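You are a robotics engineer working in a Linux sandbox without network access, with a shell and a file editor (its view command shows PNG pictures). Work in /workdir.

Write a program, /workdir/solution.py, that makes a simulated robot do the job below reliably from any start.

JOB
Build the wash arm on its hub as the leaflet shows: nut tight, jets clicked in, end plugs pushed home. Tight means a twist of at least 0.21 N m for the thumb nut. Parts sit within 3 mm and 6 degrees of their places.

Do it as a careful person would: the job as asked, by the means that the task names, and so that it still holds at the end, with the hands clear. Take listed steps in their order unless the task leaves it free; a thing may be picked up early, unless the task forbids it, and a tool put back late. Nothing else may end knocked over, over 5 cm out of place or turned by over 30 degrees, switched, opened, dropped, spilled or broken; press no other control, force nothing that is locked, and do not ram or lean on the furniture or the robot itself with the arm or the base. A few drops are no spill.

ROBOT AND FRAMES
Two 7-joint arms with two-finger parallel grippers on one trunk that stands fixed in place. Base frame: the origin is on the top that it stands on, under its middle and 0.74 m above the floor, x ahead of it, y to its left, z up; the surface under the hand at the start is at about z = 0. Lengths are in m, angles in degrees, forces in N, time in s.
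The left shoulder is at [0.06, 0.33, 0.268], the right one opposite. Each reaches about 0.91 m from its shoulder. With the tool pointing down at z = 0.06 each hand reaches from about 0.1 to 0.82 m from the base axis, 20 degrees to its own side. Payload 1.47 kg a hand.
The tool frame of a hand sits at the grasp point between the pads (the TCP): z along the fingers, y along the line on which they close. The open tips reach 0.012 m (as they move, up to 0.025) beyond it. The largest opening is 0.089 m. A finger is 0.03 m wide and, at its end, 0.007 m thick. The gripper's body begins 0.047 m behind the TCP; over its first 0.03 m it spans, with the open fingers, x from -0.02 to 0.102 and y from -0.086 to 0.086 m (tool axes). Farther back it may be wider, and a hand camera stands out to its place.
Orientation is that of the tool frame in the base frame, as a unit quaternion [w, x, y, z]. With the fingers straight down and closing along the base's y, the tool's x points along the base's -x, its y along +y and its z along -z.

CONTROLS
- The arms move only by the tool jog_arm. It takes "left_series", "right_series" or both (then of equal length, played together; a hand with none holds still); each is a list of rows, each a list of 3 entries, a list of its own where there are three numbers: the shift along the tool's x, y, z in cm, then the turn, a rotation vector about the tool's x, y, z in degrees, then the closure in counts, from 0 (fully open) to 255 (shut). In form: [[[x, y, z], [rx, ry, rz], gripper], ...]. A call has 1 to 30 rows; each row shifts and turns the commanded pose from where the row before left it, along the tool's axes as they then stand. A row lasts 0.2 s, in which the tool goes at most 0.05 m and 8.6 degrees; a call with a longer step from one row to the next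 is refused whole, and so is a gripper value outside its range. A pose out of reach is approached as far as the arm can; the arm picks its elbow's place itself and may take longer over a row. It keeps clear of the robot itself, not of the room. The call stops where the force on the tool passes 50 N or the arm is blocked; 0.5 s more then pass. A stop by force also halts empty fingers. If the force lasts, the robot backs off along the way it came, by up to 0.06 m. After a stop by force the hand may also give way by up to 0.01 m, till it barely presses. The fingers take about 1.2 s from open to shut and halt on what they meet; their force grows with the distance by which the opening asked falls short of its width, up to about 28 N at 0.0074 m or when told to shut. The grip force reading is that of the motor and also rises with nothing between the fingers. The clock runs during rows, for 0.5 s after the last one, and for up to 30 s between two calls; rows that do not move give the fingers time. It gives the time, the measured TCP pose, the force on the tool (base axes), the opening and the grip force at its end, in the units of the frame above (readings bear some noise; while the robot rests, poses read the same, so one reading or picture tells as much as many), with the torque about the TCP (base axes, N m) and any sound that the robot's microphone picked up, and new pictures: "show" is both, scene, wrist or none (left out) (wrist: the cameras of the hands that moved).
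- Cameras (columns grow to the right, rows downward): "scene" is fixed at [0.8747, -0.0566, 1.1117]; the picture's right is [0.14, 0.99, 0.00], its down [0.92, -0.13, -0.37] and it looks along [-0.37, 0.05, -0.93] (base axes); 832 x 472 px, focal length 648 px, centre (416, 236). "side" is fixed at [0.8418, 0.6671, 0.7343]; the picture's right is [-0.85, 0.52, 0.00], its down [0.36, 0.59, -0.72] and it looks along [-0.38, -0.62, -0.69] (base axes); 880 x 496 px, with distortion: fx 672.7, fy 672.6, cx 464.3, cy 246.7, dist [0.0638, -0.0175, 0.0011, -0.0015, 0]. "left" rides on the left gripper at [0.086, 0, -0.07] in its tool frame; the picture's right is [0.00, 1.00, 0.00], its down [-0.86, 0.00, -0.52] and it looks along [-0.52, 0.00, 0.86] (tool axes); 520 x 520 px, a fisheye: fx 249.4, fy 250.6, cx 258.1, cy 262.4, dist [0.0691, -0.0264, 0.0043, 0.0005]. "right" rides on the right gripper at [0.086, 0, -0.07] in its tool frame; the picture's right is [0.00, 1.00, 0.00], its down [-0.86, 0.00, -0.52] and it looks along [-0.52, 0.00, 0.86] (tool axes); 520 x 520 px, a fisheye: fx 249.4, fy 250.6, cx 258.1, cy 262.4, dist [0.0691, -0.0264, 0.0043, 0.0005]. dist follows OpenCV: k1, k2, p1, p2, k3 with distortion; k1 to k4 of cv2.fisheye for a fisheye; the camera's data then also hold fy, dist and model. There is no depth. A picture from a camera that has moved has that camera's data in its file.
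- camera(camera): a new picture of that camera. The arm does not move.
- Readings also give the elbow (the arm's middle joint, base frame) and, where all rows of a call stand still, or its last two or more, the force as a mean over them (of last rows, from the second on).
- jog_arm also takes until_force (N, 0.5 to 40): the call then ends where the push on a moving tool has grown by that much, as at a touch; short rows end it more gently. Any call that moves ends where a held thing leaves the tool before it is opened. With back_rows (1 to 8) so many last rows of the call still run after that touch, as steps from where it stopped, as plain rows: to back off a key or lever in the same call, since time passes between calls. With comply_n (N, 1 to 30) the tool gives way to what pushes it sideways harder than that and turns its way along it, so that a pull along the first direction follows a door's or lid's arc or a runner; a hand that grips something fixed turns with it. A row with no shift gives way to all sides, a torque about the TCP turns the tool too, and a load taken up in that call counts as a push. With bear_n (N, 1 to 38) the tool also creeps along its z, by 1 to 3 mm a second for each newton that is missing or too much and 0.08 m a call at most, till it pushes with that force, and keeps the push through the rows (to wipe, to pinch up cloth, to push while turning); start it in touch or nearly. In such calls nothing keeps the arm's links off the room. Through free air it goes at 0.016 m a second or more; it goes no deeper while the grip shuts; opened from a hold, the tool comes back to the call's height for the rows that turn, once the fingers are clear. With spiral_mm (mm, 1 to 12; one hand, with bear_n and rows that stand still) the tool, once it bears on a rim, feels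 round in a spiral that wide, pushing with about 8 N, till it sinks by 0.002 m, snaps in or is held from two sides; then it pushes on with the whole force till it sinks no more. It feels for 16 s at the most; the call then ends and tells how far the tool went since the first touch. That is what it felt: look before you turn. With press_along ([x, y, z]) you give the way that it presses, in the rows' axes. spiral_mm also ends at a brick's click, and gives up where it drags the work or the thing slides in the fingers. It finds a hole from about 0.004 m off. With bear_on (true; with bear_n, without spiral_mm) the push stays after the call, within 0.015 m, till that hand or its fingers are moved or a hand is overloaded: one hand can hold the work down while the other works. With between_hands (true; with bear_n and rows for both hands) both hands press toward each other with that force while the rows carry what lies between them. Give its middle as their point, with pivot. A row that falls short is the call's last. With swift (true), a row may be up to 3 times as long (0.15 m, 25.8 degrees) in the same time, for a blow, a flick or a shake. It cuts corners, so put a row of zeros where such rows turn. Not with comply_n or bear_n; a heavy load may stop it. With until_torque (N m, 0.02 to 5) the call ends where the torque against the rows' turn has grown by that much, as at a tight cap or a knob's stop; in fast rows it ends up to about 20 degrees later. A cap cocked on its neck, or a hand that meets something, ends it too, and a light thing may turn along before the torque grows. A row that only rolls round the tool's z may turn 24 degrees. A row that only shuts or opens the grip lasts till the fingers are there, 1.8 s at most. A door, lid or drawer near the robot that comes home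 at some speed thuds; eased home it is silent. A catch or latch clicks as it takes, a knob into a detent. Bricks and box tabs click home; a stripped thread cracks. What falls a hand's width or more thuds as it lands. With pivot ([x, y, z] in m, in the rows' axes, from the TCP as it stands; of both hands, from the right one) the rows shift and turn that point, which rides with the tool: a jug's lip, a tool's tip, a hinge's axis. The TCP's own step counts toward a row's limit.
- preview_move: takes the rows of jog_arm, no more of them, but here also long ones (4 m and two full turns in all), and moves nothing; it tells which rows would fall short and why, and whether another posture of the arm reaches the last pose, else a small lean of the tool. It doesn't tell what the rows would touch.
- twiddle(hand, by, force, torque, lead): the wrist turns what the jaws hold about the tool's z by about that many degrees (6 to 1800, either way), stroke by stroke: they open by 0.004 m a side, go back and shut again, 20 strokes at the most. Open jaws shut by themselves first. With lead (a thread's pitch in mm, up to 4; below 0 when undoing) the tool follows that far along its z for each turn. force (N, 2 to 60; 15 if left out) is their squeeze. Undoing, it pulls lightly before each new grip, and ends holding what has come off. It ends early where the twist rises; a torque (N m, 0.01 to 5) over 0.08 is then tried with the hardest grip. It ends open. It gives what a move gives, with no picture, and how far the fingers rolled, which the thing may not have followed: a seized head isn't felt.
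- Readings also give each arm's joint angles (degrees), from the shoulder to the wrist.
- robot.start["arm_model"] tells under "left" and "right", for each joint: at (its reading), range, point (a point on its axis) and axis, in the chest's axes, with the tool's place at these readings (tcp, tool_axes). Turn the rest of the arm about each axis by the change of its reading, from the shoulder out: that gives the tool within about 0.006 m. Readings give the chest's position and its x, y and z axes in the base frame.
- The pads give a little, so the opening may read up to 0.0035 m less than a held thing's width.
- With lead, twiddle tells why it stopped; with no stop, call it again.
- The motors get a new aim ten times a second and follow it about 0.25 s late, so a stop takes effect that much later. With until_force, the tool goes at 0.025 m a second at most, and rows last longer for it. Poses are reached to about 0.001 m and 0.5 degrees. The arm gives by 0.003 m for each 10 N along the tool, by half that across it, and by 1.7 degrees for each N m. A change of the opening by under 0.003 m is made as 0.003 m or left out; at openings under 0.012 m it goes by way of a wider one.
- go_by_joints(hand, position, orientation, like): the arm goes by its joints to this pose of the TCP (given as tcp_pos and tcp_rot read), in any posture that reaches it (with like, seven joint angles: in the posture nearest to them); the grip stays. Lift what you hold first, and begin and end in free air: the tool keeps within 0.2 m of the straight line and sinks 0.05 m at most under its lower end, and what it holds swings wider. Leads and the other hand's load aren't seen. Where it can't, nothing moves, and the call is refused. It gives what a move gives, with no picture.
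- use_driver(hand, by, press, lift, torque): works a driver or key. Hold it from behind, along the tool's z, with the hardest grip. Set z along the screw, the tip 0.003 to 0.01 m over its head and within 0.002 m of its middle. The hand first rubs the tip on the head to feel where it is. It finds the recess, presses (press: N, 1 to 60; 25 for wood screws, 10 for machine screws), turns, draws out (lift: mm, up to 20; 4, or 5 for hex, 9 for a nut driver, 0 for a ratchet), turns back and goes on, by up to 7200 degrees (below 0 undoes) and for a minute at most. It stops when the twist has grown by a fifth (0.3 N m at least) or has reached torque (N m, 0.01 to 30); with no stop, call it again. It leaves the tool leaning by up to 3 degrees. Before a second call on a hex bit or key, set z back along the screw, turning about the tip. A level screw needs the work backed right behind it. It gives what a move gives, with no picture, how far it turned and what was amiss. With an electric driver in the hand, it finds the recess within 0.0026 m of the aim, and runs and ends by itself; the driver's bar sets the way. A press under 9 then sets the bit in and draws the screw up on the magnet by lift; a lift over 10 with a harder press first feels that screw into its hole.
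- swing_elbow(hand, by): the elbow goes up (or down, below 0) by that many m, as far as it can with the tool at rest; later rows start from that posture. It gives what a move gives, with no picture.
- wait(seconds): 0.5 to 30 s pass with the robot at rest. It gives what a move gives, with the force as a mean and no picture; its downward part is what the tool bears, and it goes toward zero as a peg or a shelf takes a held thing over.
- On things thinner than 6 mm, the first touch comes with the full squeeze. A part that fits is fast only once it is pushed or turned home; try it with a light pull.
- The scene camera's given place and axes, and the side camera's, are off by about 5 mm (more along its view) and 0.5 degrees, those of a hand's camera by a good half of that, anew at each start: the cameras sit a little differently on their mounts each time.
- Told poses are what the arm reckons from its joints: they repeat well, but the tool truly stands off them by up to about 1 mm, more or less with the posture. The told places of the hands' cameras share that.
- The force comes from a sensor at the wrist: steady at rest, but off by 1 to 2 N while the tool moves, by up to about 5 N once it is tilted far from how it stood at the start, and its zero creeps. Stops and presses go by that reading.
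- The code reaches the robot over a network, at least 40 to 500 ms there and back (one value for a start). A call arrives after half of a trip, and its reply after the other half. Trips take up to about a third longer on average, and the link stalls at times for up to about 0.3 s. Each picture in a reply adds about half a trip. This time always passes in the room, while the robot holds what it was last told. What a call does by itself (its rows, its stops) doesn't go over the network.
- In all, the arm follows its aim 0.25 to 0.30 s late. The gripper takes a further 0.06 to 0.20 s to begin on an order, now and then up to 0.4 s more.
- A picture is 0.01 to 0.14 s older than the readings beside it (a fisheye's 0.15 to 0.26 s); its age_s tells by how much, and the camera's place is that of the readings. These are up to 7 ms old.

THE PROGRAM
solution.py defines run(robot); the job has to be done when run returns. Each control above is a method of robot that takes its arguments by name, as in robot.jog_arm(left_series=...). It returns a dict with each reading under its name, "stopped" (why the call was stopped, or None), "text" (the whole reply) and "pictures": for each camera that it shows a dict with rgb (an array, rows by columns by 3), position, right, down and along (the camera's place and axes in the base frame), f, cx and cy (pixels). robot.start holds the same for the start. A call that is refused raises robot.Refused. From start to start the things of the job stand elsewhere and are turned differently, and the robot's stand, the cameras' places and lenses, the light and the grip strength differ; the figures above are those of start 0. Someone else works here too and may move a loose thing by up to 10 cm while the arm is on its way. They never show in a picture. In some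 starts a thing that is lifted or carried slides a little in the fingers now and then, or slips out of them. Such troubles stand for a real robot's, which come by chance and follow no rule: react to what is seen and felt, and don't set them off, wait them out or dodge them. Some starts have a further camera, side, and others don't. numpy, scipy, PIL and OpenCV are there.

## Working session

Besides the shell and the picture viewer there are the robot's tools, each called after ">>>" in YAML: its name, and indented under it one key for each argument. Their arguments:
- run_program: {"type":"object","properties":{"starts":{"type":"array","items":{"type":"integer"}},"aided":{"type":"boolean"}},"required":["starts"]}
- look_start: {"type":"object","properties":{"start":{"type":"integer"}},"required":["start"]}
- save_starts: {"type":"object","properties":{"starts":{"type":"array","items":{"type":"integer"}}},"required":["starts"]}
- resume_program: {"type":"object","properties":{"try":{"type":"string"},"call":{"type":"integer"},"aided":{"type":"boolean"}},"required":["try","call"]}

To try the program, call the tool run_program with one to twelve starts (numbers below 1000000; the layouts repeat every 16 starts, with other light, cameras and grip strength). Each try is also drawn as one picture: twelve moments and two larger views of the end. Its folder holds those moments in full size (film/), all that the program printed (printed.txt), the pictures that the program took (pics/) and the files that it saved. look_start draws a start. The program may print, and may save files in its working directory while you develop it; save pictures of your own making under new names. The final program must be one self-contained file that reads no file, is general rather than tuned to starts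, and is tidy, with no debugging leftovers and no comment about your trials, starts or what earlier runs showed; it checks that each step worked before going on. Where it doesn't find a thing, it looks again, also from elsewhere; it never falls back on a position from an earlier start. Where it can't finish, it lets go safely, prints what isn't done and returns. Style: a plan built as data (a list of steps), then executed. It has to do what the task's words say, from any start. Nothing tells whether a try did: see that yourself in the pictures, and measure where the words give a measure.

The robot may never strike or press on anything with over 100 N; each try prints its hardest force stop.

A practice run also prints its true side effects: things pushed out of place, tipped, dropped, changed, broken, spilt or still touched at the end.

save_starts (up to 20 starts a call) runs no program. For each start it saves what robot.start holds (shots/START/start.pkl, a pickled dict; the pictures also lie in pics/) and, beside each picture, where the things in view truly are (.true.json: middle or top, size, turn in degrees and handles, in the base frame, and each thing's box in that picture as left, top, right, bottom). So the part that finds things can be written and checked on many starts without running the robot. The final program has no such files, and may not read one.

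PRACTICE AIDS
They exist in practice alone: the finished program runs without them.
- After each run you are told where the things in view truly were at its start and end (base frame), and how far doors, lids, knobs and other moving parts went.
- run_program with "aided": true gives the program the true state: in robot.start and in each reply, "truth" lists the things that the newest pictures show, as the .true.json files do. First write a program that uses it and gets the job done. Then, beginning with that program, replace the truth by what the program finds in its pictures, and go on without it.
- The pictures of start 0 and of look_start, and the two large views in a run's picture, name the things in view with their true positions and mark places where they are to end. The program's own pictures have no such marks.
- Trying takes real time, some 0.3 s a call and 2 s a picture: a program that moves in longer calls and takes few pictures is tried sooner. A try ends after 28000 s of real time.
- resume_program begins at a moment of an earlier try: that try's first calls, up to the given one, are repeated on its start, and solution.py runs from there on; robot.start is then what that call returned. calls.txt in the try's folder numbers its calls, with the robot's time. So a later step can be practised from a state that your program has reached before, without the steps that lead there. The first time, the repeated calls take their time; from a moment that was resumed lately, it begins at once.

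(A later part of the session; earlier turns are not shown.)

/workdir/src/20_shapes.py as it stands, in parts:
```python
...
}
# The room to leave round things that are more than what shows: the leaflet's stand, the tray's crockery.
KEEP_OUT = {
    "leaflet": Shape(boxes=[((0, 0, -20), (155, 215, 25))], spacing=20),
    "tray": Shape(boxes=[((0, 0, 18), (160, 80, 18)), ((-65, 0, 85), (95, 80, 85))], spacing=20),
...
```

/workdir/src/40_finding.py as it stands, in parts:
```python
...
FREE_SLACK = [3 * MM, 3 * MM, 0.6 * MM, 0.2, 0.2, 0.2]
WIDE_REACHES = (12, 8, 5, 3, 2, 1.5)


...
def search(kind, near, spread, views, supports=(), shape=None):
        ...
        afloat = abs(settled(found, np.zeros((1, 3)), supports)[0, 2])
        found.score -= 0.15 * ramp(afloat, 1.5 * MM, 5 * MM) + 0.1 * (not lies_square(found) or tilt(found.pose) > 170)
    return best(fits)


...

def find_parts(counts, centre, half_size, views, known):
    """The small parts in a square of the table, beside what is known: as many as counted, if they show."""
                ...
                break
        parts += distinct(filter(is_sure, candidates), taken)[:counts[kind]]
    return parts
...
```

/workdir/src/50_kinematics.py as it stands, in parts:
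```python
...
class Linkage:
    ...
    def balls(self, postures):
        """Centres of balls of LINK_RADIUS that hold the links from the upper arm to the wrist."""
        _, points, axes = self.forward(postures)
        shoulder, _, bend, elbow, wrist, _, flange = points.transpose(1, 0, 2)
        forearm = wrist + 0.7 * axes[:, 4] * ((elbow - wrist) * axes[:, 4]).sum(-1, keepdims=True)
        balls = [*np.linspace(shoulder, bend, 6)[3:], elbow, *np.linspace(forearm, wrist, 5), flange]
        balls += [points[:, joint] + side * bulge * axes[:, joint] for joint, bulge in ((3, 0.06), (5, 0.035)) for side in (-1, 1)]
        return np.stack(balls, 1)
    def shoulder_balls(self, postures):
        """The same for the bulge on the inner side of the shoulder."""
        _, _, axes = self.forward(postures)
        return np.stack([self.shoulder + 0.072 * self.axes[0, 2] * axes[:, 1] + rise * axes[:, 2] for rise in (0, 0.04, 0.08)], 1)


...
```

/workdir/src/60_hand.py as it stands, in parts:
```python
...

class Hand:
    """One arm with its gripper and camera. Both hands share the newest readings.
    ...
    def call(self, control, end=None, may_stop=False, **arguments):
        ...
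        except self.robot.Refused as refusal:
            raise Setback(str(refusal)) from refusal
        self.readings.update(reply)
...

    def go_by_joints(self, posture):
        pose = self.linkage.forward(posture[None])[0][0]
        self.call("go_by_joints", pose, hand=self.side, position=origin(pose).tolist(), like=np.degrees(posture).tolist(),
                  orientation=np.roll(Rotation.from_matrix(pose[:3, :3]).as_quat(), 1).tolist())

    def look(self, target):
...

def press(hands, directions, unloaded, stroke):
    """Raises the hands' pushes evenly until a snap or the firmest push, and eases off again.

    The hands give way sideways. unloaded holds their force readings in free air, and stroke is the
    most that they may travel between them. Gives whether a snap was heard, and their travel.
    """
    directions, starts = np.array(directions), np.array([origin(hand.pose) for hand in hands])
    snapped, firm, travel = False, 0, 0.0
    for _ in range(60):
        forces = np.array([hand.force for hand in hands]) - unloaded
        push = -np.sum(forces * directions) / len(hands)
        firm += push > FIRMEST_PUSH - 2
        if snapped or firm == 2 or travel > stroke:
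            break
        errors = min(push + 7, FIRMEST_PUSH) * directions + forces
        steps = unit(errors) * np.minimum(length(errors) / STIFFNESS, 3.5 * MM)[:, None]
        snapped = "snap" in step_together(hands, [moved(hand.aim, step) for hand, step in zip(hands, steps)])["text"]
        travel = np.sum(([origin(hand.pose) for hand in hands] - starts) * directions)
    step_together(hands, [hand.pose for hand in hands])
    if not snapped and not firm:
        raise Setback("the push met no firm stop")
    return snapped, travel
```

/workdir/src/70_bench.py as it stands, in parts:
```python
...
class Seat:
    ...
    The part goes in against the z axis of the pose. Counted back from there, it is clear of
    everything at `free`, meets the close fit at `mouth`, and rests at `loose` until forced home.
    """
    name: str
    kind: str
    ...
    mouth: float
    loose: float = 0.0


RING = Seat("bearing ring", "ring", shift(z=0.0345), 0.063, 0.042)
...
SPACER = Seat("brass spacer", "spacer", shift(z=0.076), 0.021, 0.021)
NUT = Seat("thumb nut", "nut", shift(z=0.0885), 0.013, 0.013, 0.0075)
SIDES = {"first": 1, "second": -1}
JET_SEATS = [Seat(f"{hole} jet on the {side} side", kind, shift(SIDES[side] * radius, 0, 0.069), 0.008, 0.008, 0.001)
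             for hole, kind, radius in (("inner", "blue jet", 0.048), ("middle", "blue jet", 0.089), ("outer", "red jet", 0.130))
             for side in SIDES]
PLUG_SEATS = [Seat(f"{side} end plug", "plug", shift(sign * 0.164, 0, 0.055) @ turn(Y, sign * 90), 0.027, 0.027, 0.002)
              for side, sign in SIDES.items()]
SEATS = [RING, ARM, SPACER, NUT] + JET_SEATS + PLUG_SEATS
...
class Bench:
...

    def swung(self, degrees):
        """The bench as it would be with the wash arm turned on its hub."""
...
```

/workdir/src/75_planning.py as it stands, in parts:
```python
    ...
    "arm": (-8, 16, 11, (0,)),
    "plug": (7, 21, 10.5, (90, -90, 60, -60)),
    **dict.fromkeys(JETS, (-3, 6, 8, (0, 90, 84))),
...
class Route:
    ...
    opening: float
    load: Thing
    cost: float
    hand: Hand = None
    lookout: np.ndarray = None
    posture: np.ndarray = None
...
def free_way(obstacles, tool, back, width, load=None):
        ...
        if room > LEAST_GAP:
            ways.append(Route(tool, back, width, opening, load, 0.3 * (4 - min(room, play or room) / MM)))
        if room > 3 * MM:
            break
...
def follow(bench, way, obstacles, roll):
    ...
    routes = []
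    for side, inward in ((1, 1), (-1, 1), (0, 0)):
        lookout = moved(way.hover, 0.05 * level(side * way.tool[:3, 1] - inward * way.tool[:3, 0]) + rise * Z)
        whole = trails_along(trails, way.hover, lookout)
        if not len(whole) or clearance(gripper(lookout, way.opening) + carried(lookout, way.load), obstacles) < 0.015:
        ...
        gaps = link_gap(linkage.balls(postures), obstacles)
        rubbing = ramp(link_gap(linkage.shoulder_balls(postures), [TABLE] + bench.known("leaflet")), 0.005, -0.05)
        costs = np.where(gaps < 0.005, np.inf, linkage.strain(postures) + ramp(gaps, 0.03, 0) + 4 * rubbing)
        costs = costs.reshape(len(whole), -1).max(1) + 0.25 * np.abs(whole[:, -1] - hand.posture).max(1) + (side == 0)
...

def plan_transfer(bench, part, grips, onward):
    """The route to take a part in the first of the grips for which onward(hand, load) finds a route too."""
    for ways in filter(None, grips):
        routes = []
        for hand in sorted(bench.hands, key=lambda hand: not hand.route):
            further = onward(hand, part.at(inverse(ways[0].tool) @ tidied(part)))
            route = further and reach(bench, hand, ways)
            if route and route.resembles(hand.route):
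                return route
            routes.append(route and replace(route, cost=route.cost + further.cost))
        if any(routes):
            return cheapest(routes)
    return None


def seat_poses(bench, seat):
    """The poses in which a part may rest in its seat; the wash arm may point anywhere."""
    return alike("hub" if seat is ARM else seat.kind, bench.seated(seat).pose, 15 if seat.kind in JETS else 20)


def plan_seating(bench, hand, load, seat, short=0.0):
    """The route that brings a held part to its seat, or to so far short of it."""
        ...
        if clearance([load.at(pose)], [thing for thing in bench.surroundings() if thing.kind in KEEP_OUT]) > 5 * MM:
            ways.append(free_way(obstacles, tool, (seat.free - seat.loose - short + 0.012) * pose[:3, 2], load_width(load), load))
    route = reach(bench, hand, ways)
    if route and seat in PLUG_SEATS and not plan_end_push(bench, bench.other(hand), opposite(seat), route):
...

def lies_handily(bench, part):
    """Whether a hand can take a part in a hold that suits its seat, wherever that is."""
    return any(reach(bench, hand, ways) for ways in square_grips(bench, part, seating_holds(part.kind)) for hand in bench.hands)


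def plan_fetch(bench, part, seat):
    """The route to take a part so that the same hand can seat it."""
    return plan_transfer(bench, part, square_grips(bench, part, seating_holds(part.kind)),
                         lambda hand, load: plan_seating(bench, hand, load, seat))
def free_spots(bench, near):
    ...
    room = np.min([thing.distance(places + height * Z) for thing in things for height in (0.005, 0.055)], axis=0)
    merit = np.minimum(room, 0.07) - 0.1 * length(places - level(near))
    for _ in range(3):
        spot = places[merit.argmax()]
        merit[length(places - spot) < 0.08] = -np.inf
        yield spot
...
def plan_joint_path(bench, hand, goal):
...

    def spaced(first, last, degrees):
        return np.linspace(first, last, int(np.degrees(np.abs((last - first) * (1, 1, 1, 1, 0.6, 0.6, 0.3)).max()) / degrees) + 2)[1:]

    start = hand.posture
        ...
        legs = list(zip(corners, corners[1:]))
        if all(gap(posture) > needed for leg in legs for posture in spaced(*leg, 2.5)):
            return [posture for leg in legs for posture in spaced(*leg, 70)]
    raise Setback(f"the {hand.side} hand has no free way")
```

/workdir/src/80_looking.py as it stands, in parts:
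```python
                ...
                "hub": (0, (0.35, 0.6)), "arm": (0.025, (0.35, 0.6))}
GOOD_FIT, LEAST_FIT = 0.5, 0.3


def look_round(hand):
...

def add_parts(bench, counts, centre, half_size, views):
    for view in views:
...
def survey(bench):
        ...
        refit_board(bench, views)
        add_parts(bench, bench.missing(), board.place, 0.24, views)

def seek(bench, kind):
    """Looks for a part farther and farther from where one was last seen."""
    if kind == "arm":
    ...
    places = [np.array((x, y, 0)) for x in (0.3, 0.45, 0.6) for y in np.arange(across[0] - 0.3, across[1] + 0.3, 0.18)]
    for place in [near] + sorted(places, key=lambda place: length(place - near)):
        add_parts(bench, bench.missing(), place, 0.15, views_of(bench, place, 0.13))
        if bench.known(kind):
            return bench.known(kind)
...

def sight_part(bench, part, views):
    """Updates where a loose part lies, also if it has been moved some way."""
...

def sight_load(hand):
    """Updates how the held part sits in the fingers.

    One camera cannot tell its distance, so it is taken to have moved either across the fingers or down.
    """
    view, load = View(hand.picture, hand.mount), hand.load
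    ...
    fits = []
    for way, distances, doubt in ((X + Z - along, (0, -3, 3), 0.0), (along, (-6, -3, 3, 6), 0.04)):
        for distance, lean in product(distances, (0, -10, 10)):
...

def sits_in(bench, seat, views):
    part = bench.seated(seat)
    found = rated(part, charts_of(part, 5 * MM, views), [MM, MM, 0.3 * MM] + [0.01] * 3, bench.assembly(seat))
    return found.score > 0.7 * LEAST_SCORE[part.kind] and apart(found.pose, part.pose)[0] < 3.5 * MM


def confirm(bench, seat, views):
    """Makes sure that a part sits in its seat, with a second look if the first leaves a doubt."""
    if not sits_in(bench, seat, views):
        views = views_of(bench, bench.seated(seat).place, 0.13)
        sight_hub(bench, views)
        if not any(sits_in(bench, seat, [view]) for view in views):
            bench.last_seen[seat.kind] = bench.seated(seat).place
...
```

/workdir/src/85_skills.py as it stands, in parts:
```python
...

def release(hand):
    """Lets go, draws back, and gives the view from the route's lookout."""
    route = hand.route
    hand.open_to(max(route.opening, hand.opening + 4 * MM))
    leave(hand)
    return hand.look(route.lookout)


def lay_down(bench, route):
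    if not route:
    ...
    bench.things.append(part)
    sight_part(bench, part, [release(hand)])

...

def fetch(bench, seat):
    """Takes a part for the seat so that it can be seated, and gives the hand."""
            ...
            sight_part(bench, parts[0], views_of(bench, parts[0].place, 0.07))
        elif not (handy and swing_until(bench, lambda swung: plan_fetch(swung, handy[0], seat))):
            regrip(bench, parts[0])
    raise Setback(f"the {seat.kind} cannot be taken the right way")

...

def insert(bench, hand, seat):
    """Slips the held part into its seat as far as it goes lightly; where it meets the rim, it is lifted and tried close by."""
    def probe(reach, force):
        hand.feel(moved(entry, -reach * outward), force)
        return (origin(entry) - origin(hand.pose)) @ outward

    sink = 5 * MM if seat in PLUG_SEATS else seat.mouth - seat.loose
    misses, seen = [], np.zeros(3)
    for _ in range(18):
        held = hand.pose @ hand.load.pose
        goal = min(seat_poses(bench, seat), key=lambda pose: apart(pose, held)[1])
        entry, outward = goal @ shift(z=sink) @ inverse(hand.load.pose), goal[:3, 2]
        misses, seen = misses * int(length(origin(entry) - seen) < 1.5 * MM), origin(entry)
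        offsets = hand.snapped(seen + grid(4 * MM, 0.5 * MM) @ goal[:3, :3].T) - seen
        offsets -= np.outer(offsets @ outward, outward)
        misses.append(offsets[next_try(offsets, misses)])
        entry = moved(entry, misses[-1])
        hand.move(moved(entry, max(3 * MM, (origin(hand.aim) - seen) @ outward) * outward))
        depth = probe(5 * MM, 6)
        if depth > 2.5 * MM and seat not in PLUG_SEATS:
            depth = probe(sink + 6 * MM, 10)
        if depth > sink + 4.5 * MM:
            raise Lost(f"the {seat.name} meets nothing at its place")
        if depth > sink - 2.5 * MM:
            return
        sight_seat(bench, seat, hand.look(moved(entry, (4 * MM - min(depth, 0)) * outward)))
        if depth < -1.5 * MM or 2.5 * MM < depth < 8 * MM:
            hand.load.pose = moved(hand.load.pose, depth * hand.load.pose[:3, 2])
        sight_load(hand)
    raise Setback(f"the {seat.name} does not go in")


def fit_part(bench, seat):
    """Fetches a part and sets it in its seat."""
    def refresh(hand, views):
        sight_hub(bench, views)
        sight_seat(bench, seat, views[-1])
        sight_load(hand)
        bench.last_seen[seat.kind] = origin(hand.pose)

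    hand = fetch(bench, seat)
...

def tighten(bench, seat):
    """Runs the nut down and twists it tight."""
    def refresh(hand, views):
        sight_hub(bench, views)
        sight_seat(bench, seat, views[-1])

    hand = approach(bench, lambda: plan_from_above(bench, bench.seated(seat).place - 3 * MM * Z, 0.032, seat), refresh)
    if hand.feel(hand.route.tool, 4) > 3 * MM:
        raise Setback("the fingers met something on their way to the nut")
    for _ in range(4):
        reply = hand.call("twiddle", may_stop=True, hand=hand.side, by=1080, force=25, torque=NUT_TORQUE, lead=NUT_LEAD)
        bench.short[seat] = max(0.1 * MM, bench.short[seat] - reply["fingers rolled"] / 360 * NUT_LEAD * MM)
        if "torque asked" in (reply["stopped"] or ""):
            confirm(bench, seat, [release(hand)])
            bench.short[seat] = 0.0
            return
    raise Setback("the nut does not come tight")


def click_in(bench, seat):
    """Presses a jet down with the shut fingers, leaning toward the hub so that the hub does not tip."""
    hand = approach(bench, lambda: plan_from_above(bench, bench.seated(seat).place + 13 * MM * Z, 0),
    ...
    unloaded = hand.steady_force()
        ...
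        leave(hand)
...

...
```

```bash
cd /workdir
export OMP_NUM_THREADS=1 OPENBLAS_NUM_THREADS=1; cat > dev/t_att.py <<'E'
# attitude test: pairs of consecutive close views (lookout, hover) of loose parts in logged runs
exec(open('/workdir/dev/data.py').read())
def events(pattern,kinds):
    for d in sorted(glob.glob('/workdir/runs/'+pattern)):
        run=os.path.basename(d); L=looks(run); seen=Counter()
        for c in sorted(L):
            if c-1 in L and L[c]['side']==L[c-1]['side'] and not L[c]['load'] and L[c]['state']['hub'] and L[c]['file'] and L[c-1]['file']:
                for t in truths(L[c]['truth'],kinds):
                    key=(t.kind,tuple(np.round(t.place*100)))
                    if t.place[2]<.04 and length(level(t.place-origin(L[c]['tool'])))<.05 and length(level(t.place-origin(L[c]['state']['hub'][1])))>.03 and seen[key]<(8 if t.tilt>5 and t.kind not in JETS else 2):
                        seen[key]+=1; yield run,c,t
if __name__=='__main__':
    exec(open(sys.argv[3]).read() if len(sys.argv)>3 else '')
    for run,c,t in events(sys.argv[1],sys.argv[2].split(',')):
        V=[lview(run,c-1),lview(run,c)]; b=lbench(run,c); o=[]
        for W in (V,V[:1],V[1:]):
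            f=search(t.kind,t.place+(.002,-.001,0),.012,W,b.supports()); a=tilt(f.pose); tt=t.tilt
            if t.kind in('ring','spacer'): a,tt=min(a,180-a),min(tt,180-tt)
            if t.kind=='plug': a,tt=abs(90-a),min(tt,180-tt)
            o.append(f'{a-tt:.0f}/{f.score:.2f}'+('!!' if abs(a-tt)>8 else ''))
        print(f'{run[9:]}:{c} {t.kind[:3]}{t.tilt}',*o,end=' | ',flush=True)
E
cat > tmp/var.py <<'E'
_rated=rated
def rated(guess,charts,slack,blockers=()):
    f=_rated(guess,charts,slack,blockers)
    n=np.mean([len(f.edges(c.eye)[0]) for c in charts])/np.mean([len(f.at(flat(f.place)).edges(c.eye)[0]) for c in charts])
    f.score+=.6*np.log(n)*(f.kind=='nut')+.1*(f.kind=='nut' and tilt(f.pose)>170)
    return f
E
(python3 dev/t_att.py '018*' nut > tmp/o1 &  python3 dev/t_att.py '018*' nut tmp/var.py > tmp/o2; wait); cat tmp/o1; echo; echo; cat tmp/o2
```

```text
0:123 nut0 0/1.37 0/1.34 0/1.44 | 1:86 nut0 2/1.14 0/1.36 0/1.32 | 13:90 nut0 0/1.33 0/1.38 0/1.27 | 4:127 nut0 0/1.29 0/1.41 0/1.21 | 7:124 nut180 -5/1.20 -180/1.37!! -0/1.10 | 7:135 nut180 -2/1.14 -180/1.33!! -2/1.06 | 7:143 nut180 -2/1.15 -180/1.34!! -2/1.12 | 7:148 nut180 0/1.17 -172/1.24!! -180/1.25!! | 7:159 nut180 -2/1.19 -180/1.31!! -3/1.12 | 7:175 nut180 -3/1.22 -172/1.34!! -180/1.25!! | 7:184 nut180 -180/0.97!! -180/1.36!! -2/0.83 | 7:197 nut180 -3/1.10 -180/1.40!! -4/1.03 | 7:202 nut180 -2/1.22 -180/1.31!! -2/1.22 | 7:208 nut180 -1/1.16 -180/1.38!! -2/1.13 | 7:226 nut180 -1/1.20 -172/1.30!! -180/1.28!! | 7:232 nut180 -2/1.18 -180/1.34!! -2/1.13 | 7:272 nut180 -3/1.15 -180/1.29!! -180/1.16!! | 7:277 nut180 -2/1.23 -172/1.28!! -180/1.26!! | 7:286 nut180 -180/0.96!! -180/1.38!! -0/0.78 | 9:97 nut90 -0/0.98 -0/1.01 -0/0.97 | 

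0:123 nut0 0/1.37 0/1.34 0/1.44 | 1:86 nut0 2/1.14 0/1.36 0/1.32 | 13:90 nut0 0/1.33 0/1.38 0/1.27 | 4:127 nut0 0/1.29 0/1.41 0/1.21 | 7:124 nut180 -5/1.53 0/1.55 -0/1.43 | 7:135 nut180 -2/1.48 0/1.58 -2/1.40 | 7:143 nut180 -2/1.49 -0/1.51 -2/1.47 | 7:148 nut180 0/1.50 0/1.54 0/1.51 | 7:159 nut180 -2/1.52 -0/1.59 -3/1.46 | 7:175 nut180 -3/1.54 -0/1.52 -2/1.53 | 7:184 nut180 0/1.21 -0/1.49 -2/1.17 | 7:197 nut180 -3/1.44 0/1.56 -4/1.37 | 7:202 nut180 -2/1.55 -0/1.55 -2/1.55 | 7:208 nut180 -1/1.50 -0/1.55 -2/1.47 | 7:226 nut180 -1/1.53 -0/1.55 -2/1.57 | 7:232 nut180 -2/1.52 -0/1.59 -2/1.47 | 7:272 nut180 -3/1.49 -0/1.58 -3/1.44 | 7:277 nut180 -2/1.56 0/1.55 -2/1.59 | 7:286 nut180 -0/1.23 -0/1.45 -0/1.11 | 9:97 nut90 -0/0.95 -0/0.92 -0/1.01 | 
```

```bash
cd /workdir; cat > tmp/e.py <<'E'
exec(open('/workdir/dev/ed.py').read())
sub(20,'''the leaflet's stand, the tray's crockery.
KEEP_OUT = {
''','''the board's pegs, the leaflet's stand, the crockery.
KEEP_OUT = {
    "board": Shape(boxes=[((0, 0, 9), (115, 85, 9)), ((-20, -55, 22), (7, 7, 4)), ((-20, 0, 22), (4, 4, 4)),
                          ((-20, 55, 22), (4, 4, 4))], spacing=8),
''')
sub(40,'''        found.score -= 0.15 * ramp(afloat, 1.5 * MM, 5 * MM) + 0.1 * (not lies_square(found) or tilt(found.pose) > 170)
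''','''        found.score -= 0.15 * ramp(afloat, 1.5 * MM, 5 * MM) + 0.1 * (not lies_square(found) or tilt(found.pose) > 170)
        found.score += FAINT_COLLAR * (kind == "nut" and tilt(found.pose) > 170)
''')
sub(40,'''WIDE_REACHES = (12, 8, 5, 3, 2, 1.5)
''','''SHIFT_SLACK = [3 * MM, 3 * MM, 0.2 * MM, FIXED, FIXED, FIXED]
WIDE_REACHES = (12, 8, 5, 3, 2, 1.5)
FAINT_COLLAR = 0.3  # What the faint edges of its collar take from the score of an upturned nut.
''')
sub(50,'''        _, _, axes = self.forward(postures)
        return np.stack([self.shoulder + 0.072 * self.axes[0, 2] * axes[:, 1] + rise * axes[:, 2] for rise in (0, 0.04, 0.08)], 1)
''','''        _, points, axes = self.forward(postures)
        inward, along = self.axes[0, 2] * axes[:, 1], unit(points[:, 2] - self.shoulder)
        bulge = ((0.072, 0), (0.072, 0.04), (0.066, 0.08), (0.045, 0.125))
        return np.stack([self.shoulder + aside * inward + rise * along for aside, rise in bulge], 1)
''')
sub(60,'''class Hand:''','''class Refusal(Setback):
    """The robot would not make a move."""


class Hand:''')
sub(60,'raise Setback(str(refusal))','raise Refusal(str(refusal))')
sub(60,'''    def go_by_joints(self, posture):
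        pose = self.linkage.forward(posture[None])[0][0]
        self.call("go_by_joints", pose, hand=self.side, position=origin(pose).tolist(), like=np.degrees(posture).tolist(),
                  orientation=np.roll(Rotation.from_matrix(pose[:3, :3]).as_quat(), 1).tolist())
''','''    def go_by_joints(self, posture, halvings=3):
        """Goes to a posture; a move that is refused is tried again in halves."""
        pose = self.linkage.forward(posture[None])[0][0]
        try:
            self.call("go_by_joints", pose, hand=self.side, position=origin(pose).tolist(), like=np.degrees(posture).tolist(),
                      orientation=np.roll(Rotation.from_matrix(pose[:3, :3]).as_quat(), 1).tolist())
        except Refusal:
            if not halvings:
                raise
            for waypoint in ((self.posture + posture) / 2, posture):
                self.go_by_joints(waypoint, halvings - 1)
''')
redef(60,'press','''
def press(hands, directions, unloaded, stroke):
    """Raises the hands' pushes evenly until a snap or the firmest push, and eases off again.

    The hands give way sideways. unloaded holds their force readings in free air, and stroke is the
    most that they may travel between them. Gives whether what they push came home, and their travel.
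    """
    directions, starts = np.array(directions), np.array([origin(hand.pose) for hand in hands])
    snapped, firm, travel = False, 0, 0.0
    for _ in range(60):
        forces = np.array([hand.force for hand in hands]) - unloaded
        pushes = -np.sum(forces * directions, axis=1)
        firm += pushes.mean() > FIRMEST_PUSH - 2
        if snapped or firm == 2 or travel > stroke:
            break
        errors = min(pushes.min() + 6, FIRMEST_PUSH) * directions + forces
        steps = unit(errors) * np.minimum(length(errors) / STIFFNESS, 3.5 * MM)[:, None]
        snapped = "snap" in step_together(hands, [moved(hand.aim, step) for hand, step in zip(hands, steps)])["text"]
        before, travel = travel, np.sum(([origin(hand.pose) for hand in hands] - starts) * directions)
        firm *= travel - before < 0.7 * MM
    step_together(hands, [hand.pose for hand in hands])
    return snapped or firm == 2, travel
''')
sub(70,'''and rests at `loose` until forced home.
    """''','''and rests at `loose` until forced home.
    A shallow seat has a `rim`: a shift aside by which the part is sure to miss the mouth.
    """''')
sub(70,'''    loose: float = 0.0
''','''    loose: float = 0.0
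    rim: tuple = None
''')
sub(70,'0.013, 0.013, 0.0075)','0.013, 0.013, 0.0075, (0, 0.004, 0))')
sub(70,'''shift(SIDES[side] * radius, 0, 0.069), 0.008, 0.008, 0.001)''','''shift(sign * radius, 0, 0.069), 0.008, 0.008, 0.001, (sign * 0.007, 0, 0))''')
sub(70,'''             for side in SIDES]''','''             for side, sign in SIDES.items()]''')
sub(70,'0.027, 0.027, 0.002)','0.027, 0.027, 0.002, (0, 0.004, 0))')
sub(70,'''    def swung(self, degrees):''','''    def overhang(self, arm, parts):
        """How far a wash arm hangs over the room that a hand needs at any of the parts, from 0 to 1."""
        return max((ramp(arm.distance(level(part.place) + arm.place * Z), 0.1, 0.02) for part in parts), default=0.0)

    def swung(self, degrees):''')
sub(70,'''    def overhang(self, arm, parts):
        """How far a wash arm hangs over the room that a hand needs at any of the parts, from 0 to 1."""
        return max((ramp(arm.distance(level(part.place) + arm.place * Z), 0.1, 0.02) for part in parts), default=0.0)

''','')
sub(75,'(90, -90, 60, -60)),','(-90, 90, -60, 60)),')
sub(75,'''    load: Thing
    cost: float
''','''    load: Thing
    room: float
    cost: float
''')
sub(75,'''            ways.append(Route(tool, back, width, opening, load, 0.3 * (4 - min(room, play or room) / MM)))
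''','''            least = min(room, play or room)
            ways.append(Route(tool, back, width, opening, load, least, 0.4 * (4 - least / MM)))
''')
sub(75,'''        lookout = moved(way.hover, 0.05 * level(side * way.tool[:3, 1] - inward * way.tool[:3, 0]) + rise * Z)
''','''        lookout = moved(way.hover, level(way.tool[:3, :3] @ (-0.05 * back, 0.05 * side, -rise * back)) + rise * Z)
''')
sub(75,'for side, inward in ((1, 1), (-1, 1), (0, 0)):','for side, back in ((1, 1), (-1, 1), (0, 0.4)):')
sub(75,'bench.known("leaflet")), 0.005, -0.05)','bench.known("leaflet")), 0.012, -0.05)')
sub(75,'+ 4 * rubbing)','+ 8 * rubbing)')
redef(75,'plan_transfer','''
def plan_transfer(bench, part, grips, onward):
    """The route to take a part in the first roomy grip for which onward(hand, load) finds a route too."""
    routes = []
    for ways in filter(None, grips):
        for hand in sorted(bench.hands, key=lambda hand: not hand.route):
            further = onward(hand, part.at(inverse(ways[0].tool) @ tidied(part)))
            route = further and reach(bench, hand, ways)
            if route and route.resembles(hand.route):
                return route
            if route:
                routes.append(replace(route, cost=route.cost + further.cost + 0.1 * len(routes)))
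        if len(routes) > 4 or routes and cheapest(routes).room > 3 * MM:
            break
    return cheapest(routes)


def overhang(arm, parts):
    """How far the wash arm hangs over the room that a hand needs at any of the parts, from 0 to 1."""
    return max((ramp(arm.distance(level(part.place) + arm.place * Z), 0.1, 0.02) for part in parts), default=0.0)
''')
sub(75,'''            ways.append(free_way(obstacles, tool, (seat.free - seat.loose - short + 0.012) * pose[:3, 2], load_width(load), load))
''','''            way = free_way(obstacles, tool, (seat.free - seat.loose - short + 0.012) * pose[:3, 2], load_width(load), load)
            hindrance = seat is ARM and overhang(load.at(pose), bench.known(*SMALL_PARTS))
            ways.append(way and replace(way, cost=way.cost + 2 * hindrance))
''')
redef(75,'lies_handily','''
def lies_handily(bench, part):
    """Whether a hand can well take a part in a hold that suits its seat, wherever that is."""
    if sum(length(origin(route.tool) - part.place) < 0.04 for route in bench.failed_routes) > 1 and part.kind != "arm":
        return False
    return any(reach(bench, hand, [way for way in ways if way.room > 2 * LEAST_GAP])
               for ways in square_grips(bench, part, seating_holds(part.kind)) for hand in bench.hands)
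''')
sub(75,'''    def spaced(first, last, degrees):
        return np.linspace(first, last, int(np.degrees(np.abs((last - first) * (1, 1, 1, 1, 0.6, 0.6, 0.3)).max()) / degrees) + 2)[1:]
''','''    def samples(first, last):
        return np.linspace(first, last, int(np.degrees(np.abs((last - first) * (1, 1, 1, 1, 0.6, 0.6, 0.3)).max()) / 2.5) + 2)

    def waypoints(first, last):
        """So many that the tool neither strays far from a straight line nor tips a load much between two."""
        tools = hand.linkage.forward(samples(first, last))[0]
        twists = np.array([twist_between(*pair) for pair in zip(tools, tools[1:])])
        moves = max(length(twists[:, :3]).sum() / 0.45, np.degrees(length(twists[:, 3:5]).sum()) / 50 * bool(hand.load))
        return np.linspace(first, last, int(moves) + 2)[1:]
''')
sub(75,'for posture in spaced(*leg, 2.5)):','for posture in samples(*leg)[1:]):')
sub(75,'for posture in spaced(*leg, 70)]','for posture in waypoints(*leg)]')
sub(75,'''    merit = np.minimum(room, 0.07) - 0.1 * length(places - level(near))
''','''    merit = np.minimum(room, 0.07) - 0.1 * length(places - level(near))
    for route in bench.failed_routes:
        merit -= 0.02 * (length(places - level(origin(route.tool))) < 0.06)
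''')

# ---- looking
redef(80,'leave','''
def drawn_back(hand):
    """Where a hand gets to when it is drawn straight back to the start of its route."""
    back = unit(hand.route.back)
    return moved(hand.aim, max(0, (origin(hand.route.hover) - origin(hand.aim)) @ back) * back)


def leave(hand):
    """Draws a hand back along its route and lifts it to travelling height."""
    clear = drawn_back(hand) if hand.route else hand.aim
    hand.route = None
    rise = rise_needed(clear, hand.opening, hand.load)
    poses = between(hand.aim, clear, 0.012, 8) * int(apart(hand.aim, clear)[0] > MM)
    poses += between(clear, moved(clear, rise * Z), 0.025, 8) * int(rise > 3 * MM)
    if poses:
        hand.jog(poses)
''')
redef(80,'sight_part','''
def find_again(bench, part, views):
    """A small part as the views show it, also if it has been moved some way; else None.

    One view alone tells little of how a part is turned, so it is only asked whether the part is still there.
    """
    found = rated(part, charts_of(part, 5 * MM, views), SHIFT_SLACK, bench.supports())
    if len(views) > 1 or not is_sure(found):
        found = search(part.kind, part.place, 0.012, views, bench.supports())
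    if not is_sure(found):
        known = [thing for thing in bench.things if thing is not part] + bench.assembly()
        found = best([found] + find_parts({part.kind: 1}, part.place, 0.13, views, known))
    return found if is_sure(found, -FAINTNESS) else None


def find_arm_again(arm, views):
    guesses = [arm, search("arm", arm.place, 0.11, views)]
    found = best(fit(guess, views, [5 * MM, 5 * MM, MM] + [0.05] * 3, reaches=WIDE_REACHES) for guess in guesses)
    return found if found.score > LEAST_FIT else None


def sight_part(bench, part, views):
    """Updates where a loose part lies, and the board beside it."""
    bench.last_seen[part.kind] = part.place
    hide_work(bench, views)
    refit_board(bench, views)
    found = find_arm_again(part, views) if part.kind == "arm" else find_again(bench, part, views)
    if not found:
        bench.things.remove(part)
        raise Setback(f"the {part.kind} is not where it was")
    part.pose, part.score = found.pose, found.score
''')
redef(80,'add_parts','''
def hide_work(bench, views):
    for view in views:
        view.mask(hull for part in bench.assembly()[1:] for hull in part.hulls())


def add_parts(bench, centre, half_size, views, margin=0.0):
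    hide_work(bench, views)
    if views:
        bench.things += find_parts(bench.missing(), centre, half_size, views, bench.things + [bench.hub], margin)
''')
sub(80,'add_parts(bench, bench.missing(), board.place, 0.24, views)','add_parts(bench, board.place, 0.24, views)')
sub(80,'''    for place in [near] + sorted(places, key=lambda place: length(place - near)):
        add_parts(bench, bench.missing(), place, 0.15, views_of(bench, place, 0.13))
''','''    places = [near] + sorted(places, key=lambda place: length(place - near))
    for margin, place in [*product((0, -FAINTNESS / 2), places[:4]), *product((0, -FAINTNESS), places)]:
        add_parts(bench, place, 0.15, views_of(bench, place, 0.13), margin)
''')
sub(80,'''last seen."""''','''last seen, and for a fainter and fainter one."""''')
sub(80,'GOOD_FIT, LEAST_FIT = 0.5, 0.3\n','GOOD_FIT, LEAST_FIT = 0.5, 0.3\nFAINTNESS = 0.22  # What a ground of its own colour may take from the score of a part.\n')
sub(40,'def find_parts(counts, centre, half_size, views, known):','def find_parts(counts, centre, half_size, views, known, margin=0.0):')
sub(40,'distinct(filter(is_sure, candidates), taken)','distinct([found for found in candidates if is_sure(found, margin)], taken)')
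sub(80,'''def sight_load(hand):
    """Updates how the held part sits in the fingers.

    One camera cannot tell its distance, so it is taken to have moved either across the fingers or down.
''','''def sight_load(hand, felt=False):
    """Updates how the held part sits in the fingers.

    One camera cannot tell its distance, so it is taken to have moved either across its axis or,
    unless its end has just been felt, along it.
''')
sub(80,'''    for way, distances, doubt in ((X + Z - along, (0, -3, 3), 0.0), (along, (-6, -3, 3, 6), 0.04)):''','''    for way, distances, doubt in ((X + Z - along, (0, -3, 3), 0.0), (along, () if felt else (-6, -3, 3, 6), 0.04)):''')
redef(80,'sits_in','''
def sits_in(bench, seat, views):
    part = bench.seated(seat)
    fits = [rated(part, charts_of(part, 5 * MM, [view]), [MM, MM, 0.3 * MM] + [0.01] * 3, bench.assembly(seat)) for view in views]
    return any(found.score > 0.7 * LEAST_SCORE[part.kind] and apart(found.pose, part.pose)[0] < 3.5 * MM for found in fits)
''')
sub(80,'if not any(sits_in(bench, seat, [view]) for view in views):','if not sits_in(bench, seat, views):')

# ---- skills
redef(85,'release','''
def release(hand):
    """Lets go, draws back, and gives the views from there and from the route's lookout."""
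    lookout = hand.route.lookout
    hand.open_to(max(hand.route.opening, hand.opening + 4 * MM))
    close = hand.look(drawn_back(hand))
    leave(hand)
    return [close, hand.look(lookout)]
''')
sub(85,'sight_part(bench, part, [release(hand)])','sight_part(bench, part, release(hand))')
sub(85,'''        elif not (handy and swing_until(bench, lambda swung: plan_fetch(swung, handy[0], seat))):
            regrip(bench, parts[0])
''','''        elif handy:
            if not swing_until(bench, lambda swung: plan_fetch(swung, handy[0], seat)):
                regrip(bench, handy[0])
        elif not (covers(bench, parts[0]) and swing_until(bench, lambda swung: not covers(swung, parts[0]))):
            regrip(bench, parts[0])
''')
sub(85,'''def fetch(bench, seat):''','''def covers(bench, part):
    return overhang(bench.seated(ARM), [part]) > 0.25


def fetch(bench, seat):''')
redef(85,'insert','''
def insert(bench, hand, seat):
    """Slips the held part into its seat as far as it goes lightly, and gives how far it stays short of home.

    Where it meets the rim, it is lifted and tried close by. At a shallow seat the first try is
    on the rim on purpose, so that sinking in can be told from the play of the parts.
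    """
    def probe(reach, force):
        hand.feel(moved(entry, -(rim + reach) * outward), force)
        return (seen - origin(hand.pose)) @ outward - rim

    level_push = seat in PLUG_SEATS
    sink = 5 * MM if level_push else seat.mouth - seat.loose
    play = 0.5 * MM + 0.02 * abs(seat.pose[0, 3])
    misses, seen, touch = [], np.zeros(3), None
    for _ in range(18):
        held = hand.pose @ hand.load.pose
        goal = min(seat_poses(bench, seat), key=lambda pose: apart(pose, held)[1])
        entry, outward = goal @ shift(z=seat.mouth - seat.loose) @ inverse(hand.load.pose), goal[:3, 2]
        misses, seen = misses * int(length(np.cross(origin(entry) - seen, outward)) < 1.5 * MM), origin(entry)
        offsets = hand.snapped(seen + grid(4 * MM, 0.5 * MM) @ goal[:3, :3].T) - seen
        offsets -= np.outer(offsets @ outward, outward)
        on_purpose, rim = (seat.rim, 0.0) if touch is None else (False, (seen - touch) @ outward)
        misses.append(bench.hub.pose[:3, :3] @ seat.rim if on_purpose else offsets[next_try(offsets, misses)])
        entry = moved(entry, misses[-1])
        hand.move(moved(entry, max(3 * MM, (origin(hand.aim) - seen) @ outward) * outward))
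        depth = probe(12 * MM, 3) if on_purpose else probe(5 * MM, 6 if level_push else 8)
        if depth > 2 * MM and not (on_purpose or level_push):
            depth = probe(sink + 6 * MM, 10)
        if depth > sink + 4 * MM:
            raise Lost(f"the {seat.name} meets nothing at its place")
        if depth > max(sink / 2, sink - 6 * MM) and not on_purpose:
            return seat.mouth - depth if level_push else seat.loose
        touch, surprise = origin(hand.pose) if seat.rim else None, rim + depth - play
        sight_seat(bench, seat, hand.look(moved(entry, (5 * MM - min(surprise, 0)) * outward)))
        if MM < abs(surprise) < 10 * MM and not level_push:
            hand.load.pose = moved(hand.load.pose, surprise * hand.load.pose[:3, 2])
        sight_load(hand, felt=True)
    raise Setback(f"the {seat.name} does not go in")
''')
redef(85,'fit_part','''
def seat_part(bench, hand, seat):
    """Brings the held part to its seat and leaves it there; gives the views on drawing back."""
    def refresh(hand, views):
        sight_hub(bench, views)
        sight_seat(bench, seat, views[-1])
        sight_load(hand)
        bench.last_seen[seat.kind] = origin(hand.pose)

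    approach(bench, lambda: plan_seating(bench, hand, hand.load, seat, 2 * MM), refresh)
    unloaded = hand.steady_force()
    bench.short[seat] = insert(bench, hand, seat)
    if seat is ARM:
        place_hub(bench, carried(hand.pose, hand.load)[0])
    hand.load = None
    if seat in PLUG_SEATS:
        helper, helper_unloaded = touch_end(bench, opposite(seat), lambda: plan_end_push(bench, bench.other(hand), opposite(seat)))
        inward = -bench.seated(seat).pose[:3, 2]
        _, travel = press([hand, helper], [inward, -inward], [unloaded, helper_unloaded], 0.014)
        bench.short[seat] = max(seat.loose, bench.short[seat] - travel)
        leave(helper)
    views = release(hand)
    sight_hub(bench, views)
    return views


def fit_part(bench, seat):
    """Fetches a part, sets it in its seat and makes sure that it sits there."""
    confirm(bench, seat, [] if seat in bench.short else seat_part(bench, fetch(bench, seat), seat))
''')
redef(85,'tighten','''
def tighten(bench, seat):
    """Runs the nut down and twists it tight; if it binds before it is down, it is run back for a new start."""
    def refresh(hand, views):
        sight_hub(bench, views)
        sight_seat(bench, seat, views[-1])

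    def comes_tight(degrees):
        reply = hand.call("twiddle", may_stop=True, hand=hand.side, by=degrees, force=25, torque=NUT_TORQUE,
                          lead=float(np.copysign(NUT_LEAD, degrees)))
        run_down = np.copysign(reply["fingers rolled"], degrees) / 360 * NUT_LEAD * MM
        bench.short[seat] = np.clip(bench.short[seat] - run_down, 0.1 * MM, seat.loose)
        return "torque asked" in (reply["stopped"] or "")

    hand = approach(bench, lambda: plan_from_above(bench, bench.seated(seat).place - 3 * MM * Z, 0.032, seat), refresh)
    if hand.feel(hand.route.tool, 4) > 3 * MM:
        raise Setback("the fingers met something on their way to the nut")
    tight = any(comes_tight(1080) for _ in range(4))
    if tight and bench.short[seat] > 2.5 * MM:
        comes_tight(-round((seat.loose - bench.short[seat]) / (NUT_LEAD * MM) * 360) - 180)
        raise Setback("the nut binds before it is down")
    confirm(bench, seat, release(hand))
    if not tight:
        raise Setback("the nut does not come tight")
    bench.short[seat] = 0.0
''')
sub(85,'''    press([hand], [unit(1.8 * level(bench.hub.place - bench.seated(seat).place) - Z)], [unloaded], 0.018)
''','''    if not press([hand], [unit(1.8 * level(bench.hub.place - bench.seated(seat).place) - Z)], [unloaded], 0.018)[0]:
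        raise Setback(f"the {seat.name} gave way without a click")
''')
sub(85,'''    press([first, second], [-bench.seated(seat).pose[:3, 2] for seat in seats], [first_unloaded, second_unloaded], 0.04)
''','''    inward = [-bench.seated(seat).pose[:3, 2] for seat in seats]
    if not press([first, second], inward, [first_unloaded, second_unloaded], sum(map(bench.short.get, seats)) + 0.025)[0]:
        inspect(bench)
        raise Setback("the push met no firm stop")
''')
sub(85,'''    """Looks along the finished wash arm for every part that can be seen on it."""
''','''    """Looks along the finished wash arm for every part that can be seen on it."""
    for hand in bench.hands:
        leave(hand)
''')
sub(85,'''    hand.feel(moved(hand.route.tool, -5 * MM * bench.seated(seat).pose[:3, 2]), 2.5)''','''    hand.feel(moved(hand.route.tool, -7 * MM * bench.seated(seat).pose[:3, 2]), 2.5)''')
sub(90,'''        if not setback or step.seats and step.holds_on(bench):
            finished.add(step)
        if setback:
            setbacks[step] += 1
            all(attempt("let go", let_go, bench) for _ in range(3))
''','''        if setback:
            finished.discard(step)
            setbacks[step] += 1
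            all(attempt("let go", let_go, bench) for _ in range(3))
        else:
            finished.add(step)
''')
E
python3 tmp/e.py; export OMP_NUM_THREADS=1 OPENBLAS_NUM_THREADS=1; cat > tmp/v.py <<'E'
exec(open('/workdir/dev/data.py').read())
for s in eval(sys.argv[1]):
    run=f'018_start{s}'; L=looks(run); files={l['file']:c for c,l in L.items()}; c=None; n=0
    for f in sorted(glob.glob(f'/workdir/runs/{run}/pics/*.png')):
        if f in files: c=files[f]
        if 'scene' in f and c and 'wash arm' in L[c]['state']['short'] and n<2:
            n+=1; d=json.load(open(f[:-3]+'json')); d['rgb']=cv2.imread(f)[...,::-1]; v=View(d); b=lbench(run,c); t0=time.time()
            T=[t for k in L if k>=c for t in truths(L[k]['truth'],['hub'])][:1] or [b.hub]
            for kind,h,shape in (('rotor',0,b.work().shape),('arm',.055,None),('hub',0,None)):
                M=[search(kind,np.array((x,y,h)),.13,[v],shape=shape) for y,x in product(np.arange(-.875,.7,.25),(.35,.6))]
                good=[m.score for m in M if length(level(m.place-T[0].place))<.02]; bad=[m.score for m in M if length(level(m.place-T[0].place))>.02]
                print(s,c,kind,f'{max(good,default=0):.2f} false {max(bad):.2f}',end=' | ')
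            print(f'{time.time()-t0:.0f}s')
E
python3 tmp/v.py '[0,1,3,4]' > tmp/o1 & python3 tmp/v.py '[7,9,12,13]' > tmp/o2; wait; cat tmp/o1 tmp/o2
```

```text
0 534 rotor 0.41 false 0.33 | 0 534 arm 0.00 false 0.72 | 0 534 hub 0.68 false 0.48 | 24s
0 591 rotor 0.41 false 0.33 | 0 591 arm 0.00 false 0.71 | 0 591 hub 0.68 false 0.47 | 24s
1 325 rotor 0.72 false 0.35 | 1 325 arm 0.00 false 0.65 | 1 325 hub 0.00 false 0.51 | 25s
1 432 rotor 0.72 false 0.37 | 1 432 arm 0.00 false 0.64 | 1 432 hub 0.00 false 0.49 | 24s
3 93 rotor 0.00 false 0.40 | 3 93 arm 0.00 false 0.76 | 3 93 hub 0.00 false 0.42 | 18s
4 623 rotor 0.54 false 0.35 | 4 623 arm 0.00 false 0.71 | 4 623 hub 0.60 false 0.45 | 23s
7 162 rotor 0.76 false 0.49 | 7 162 arm 0.00 false 0.84 | 7 162 hub 0.71 false 0.43 | 18s
9 299 rotor 0.73 false 0.38 | 9 299 arm 0.00 false 0.65 | 9 299 hub 0.00 false 0.50 | 24s
12 109 rotor 0.49 false 0.43 | 12 109 arm 0.00 false 0.65 | 12 109 hub 0.00 false 0.46 | 21s
```

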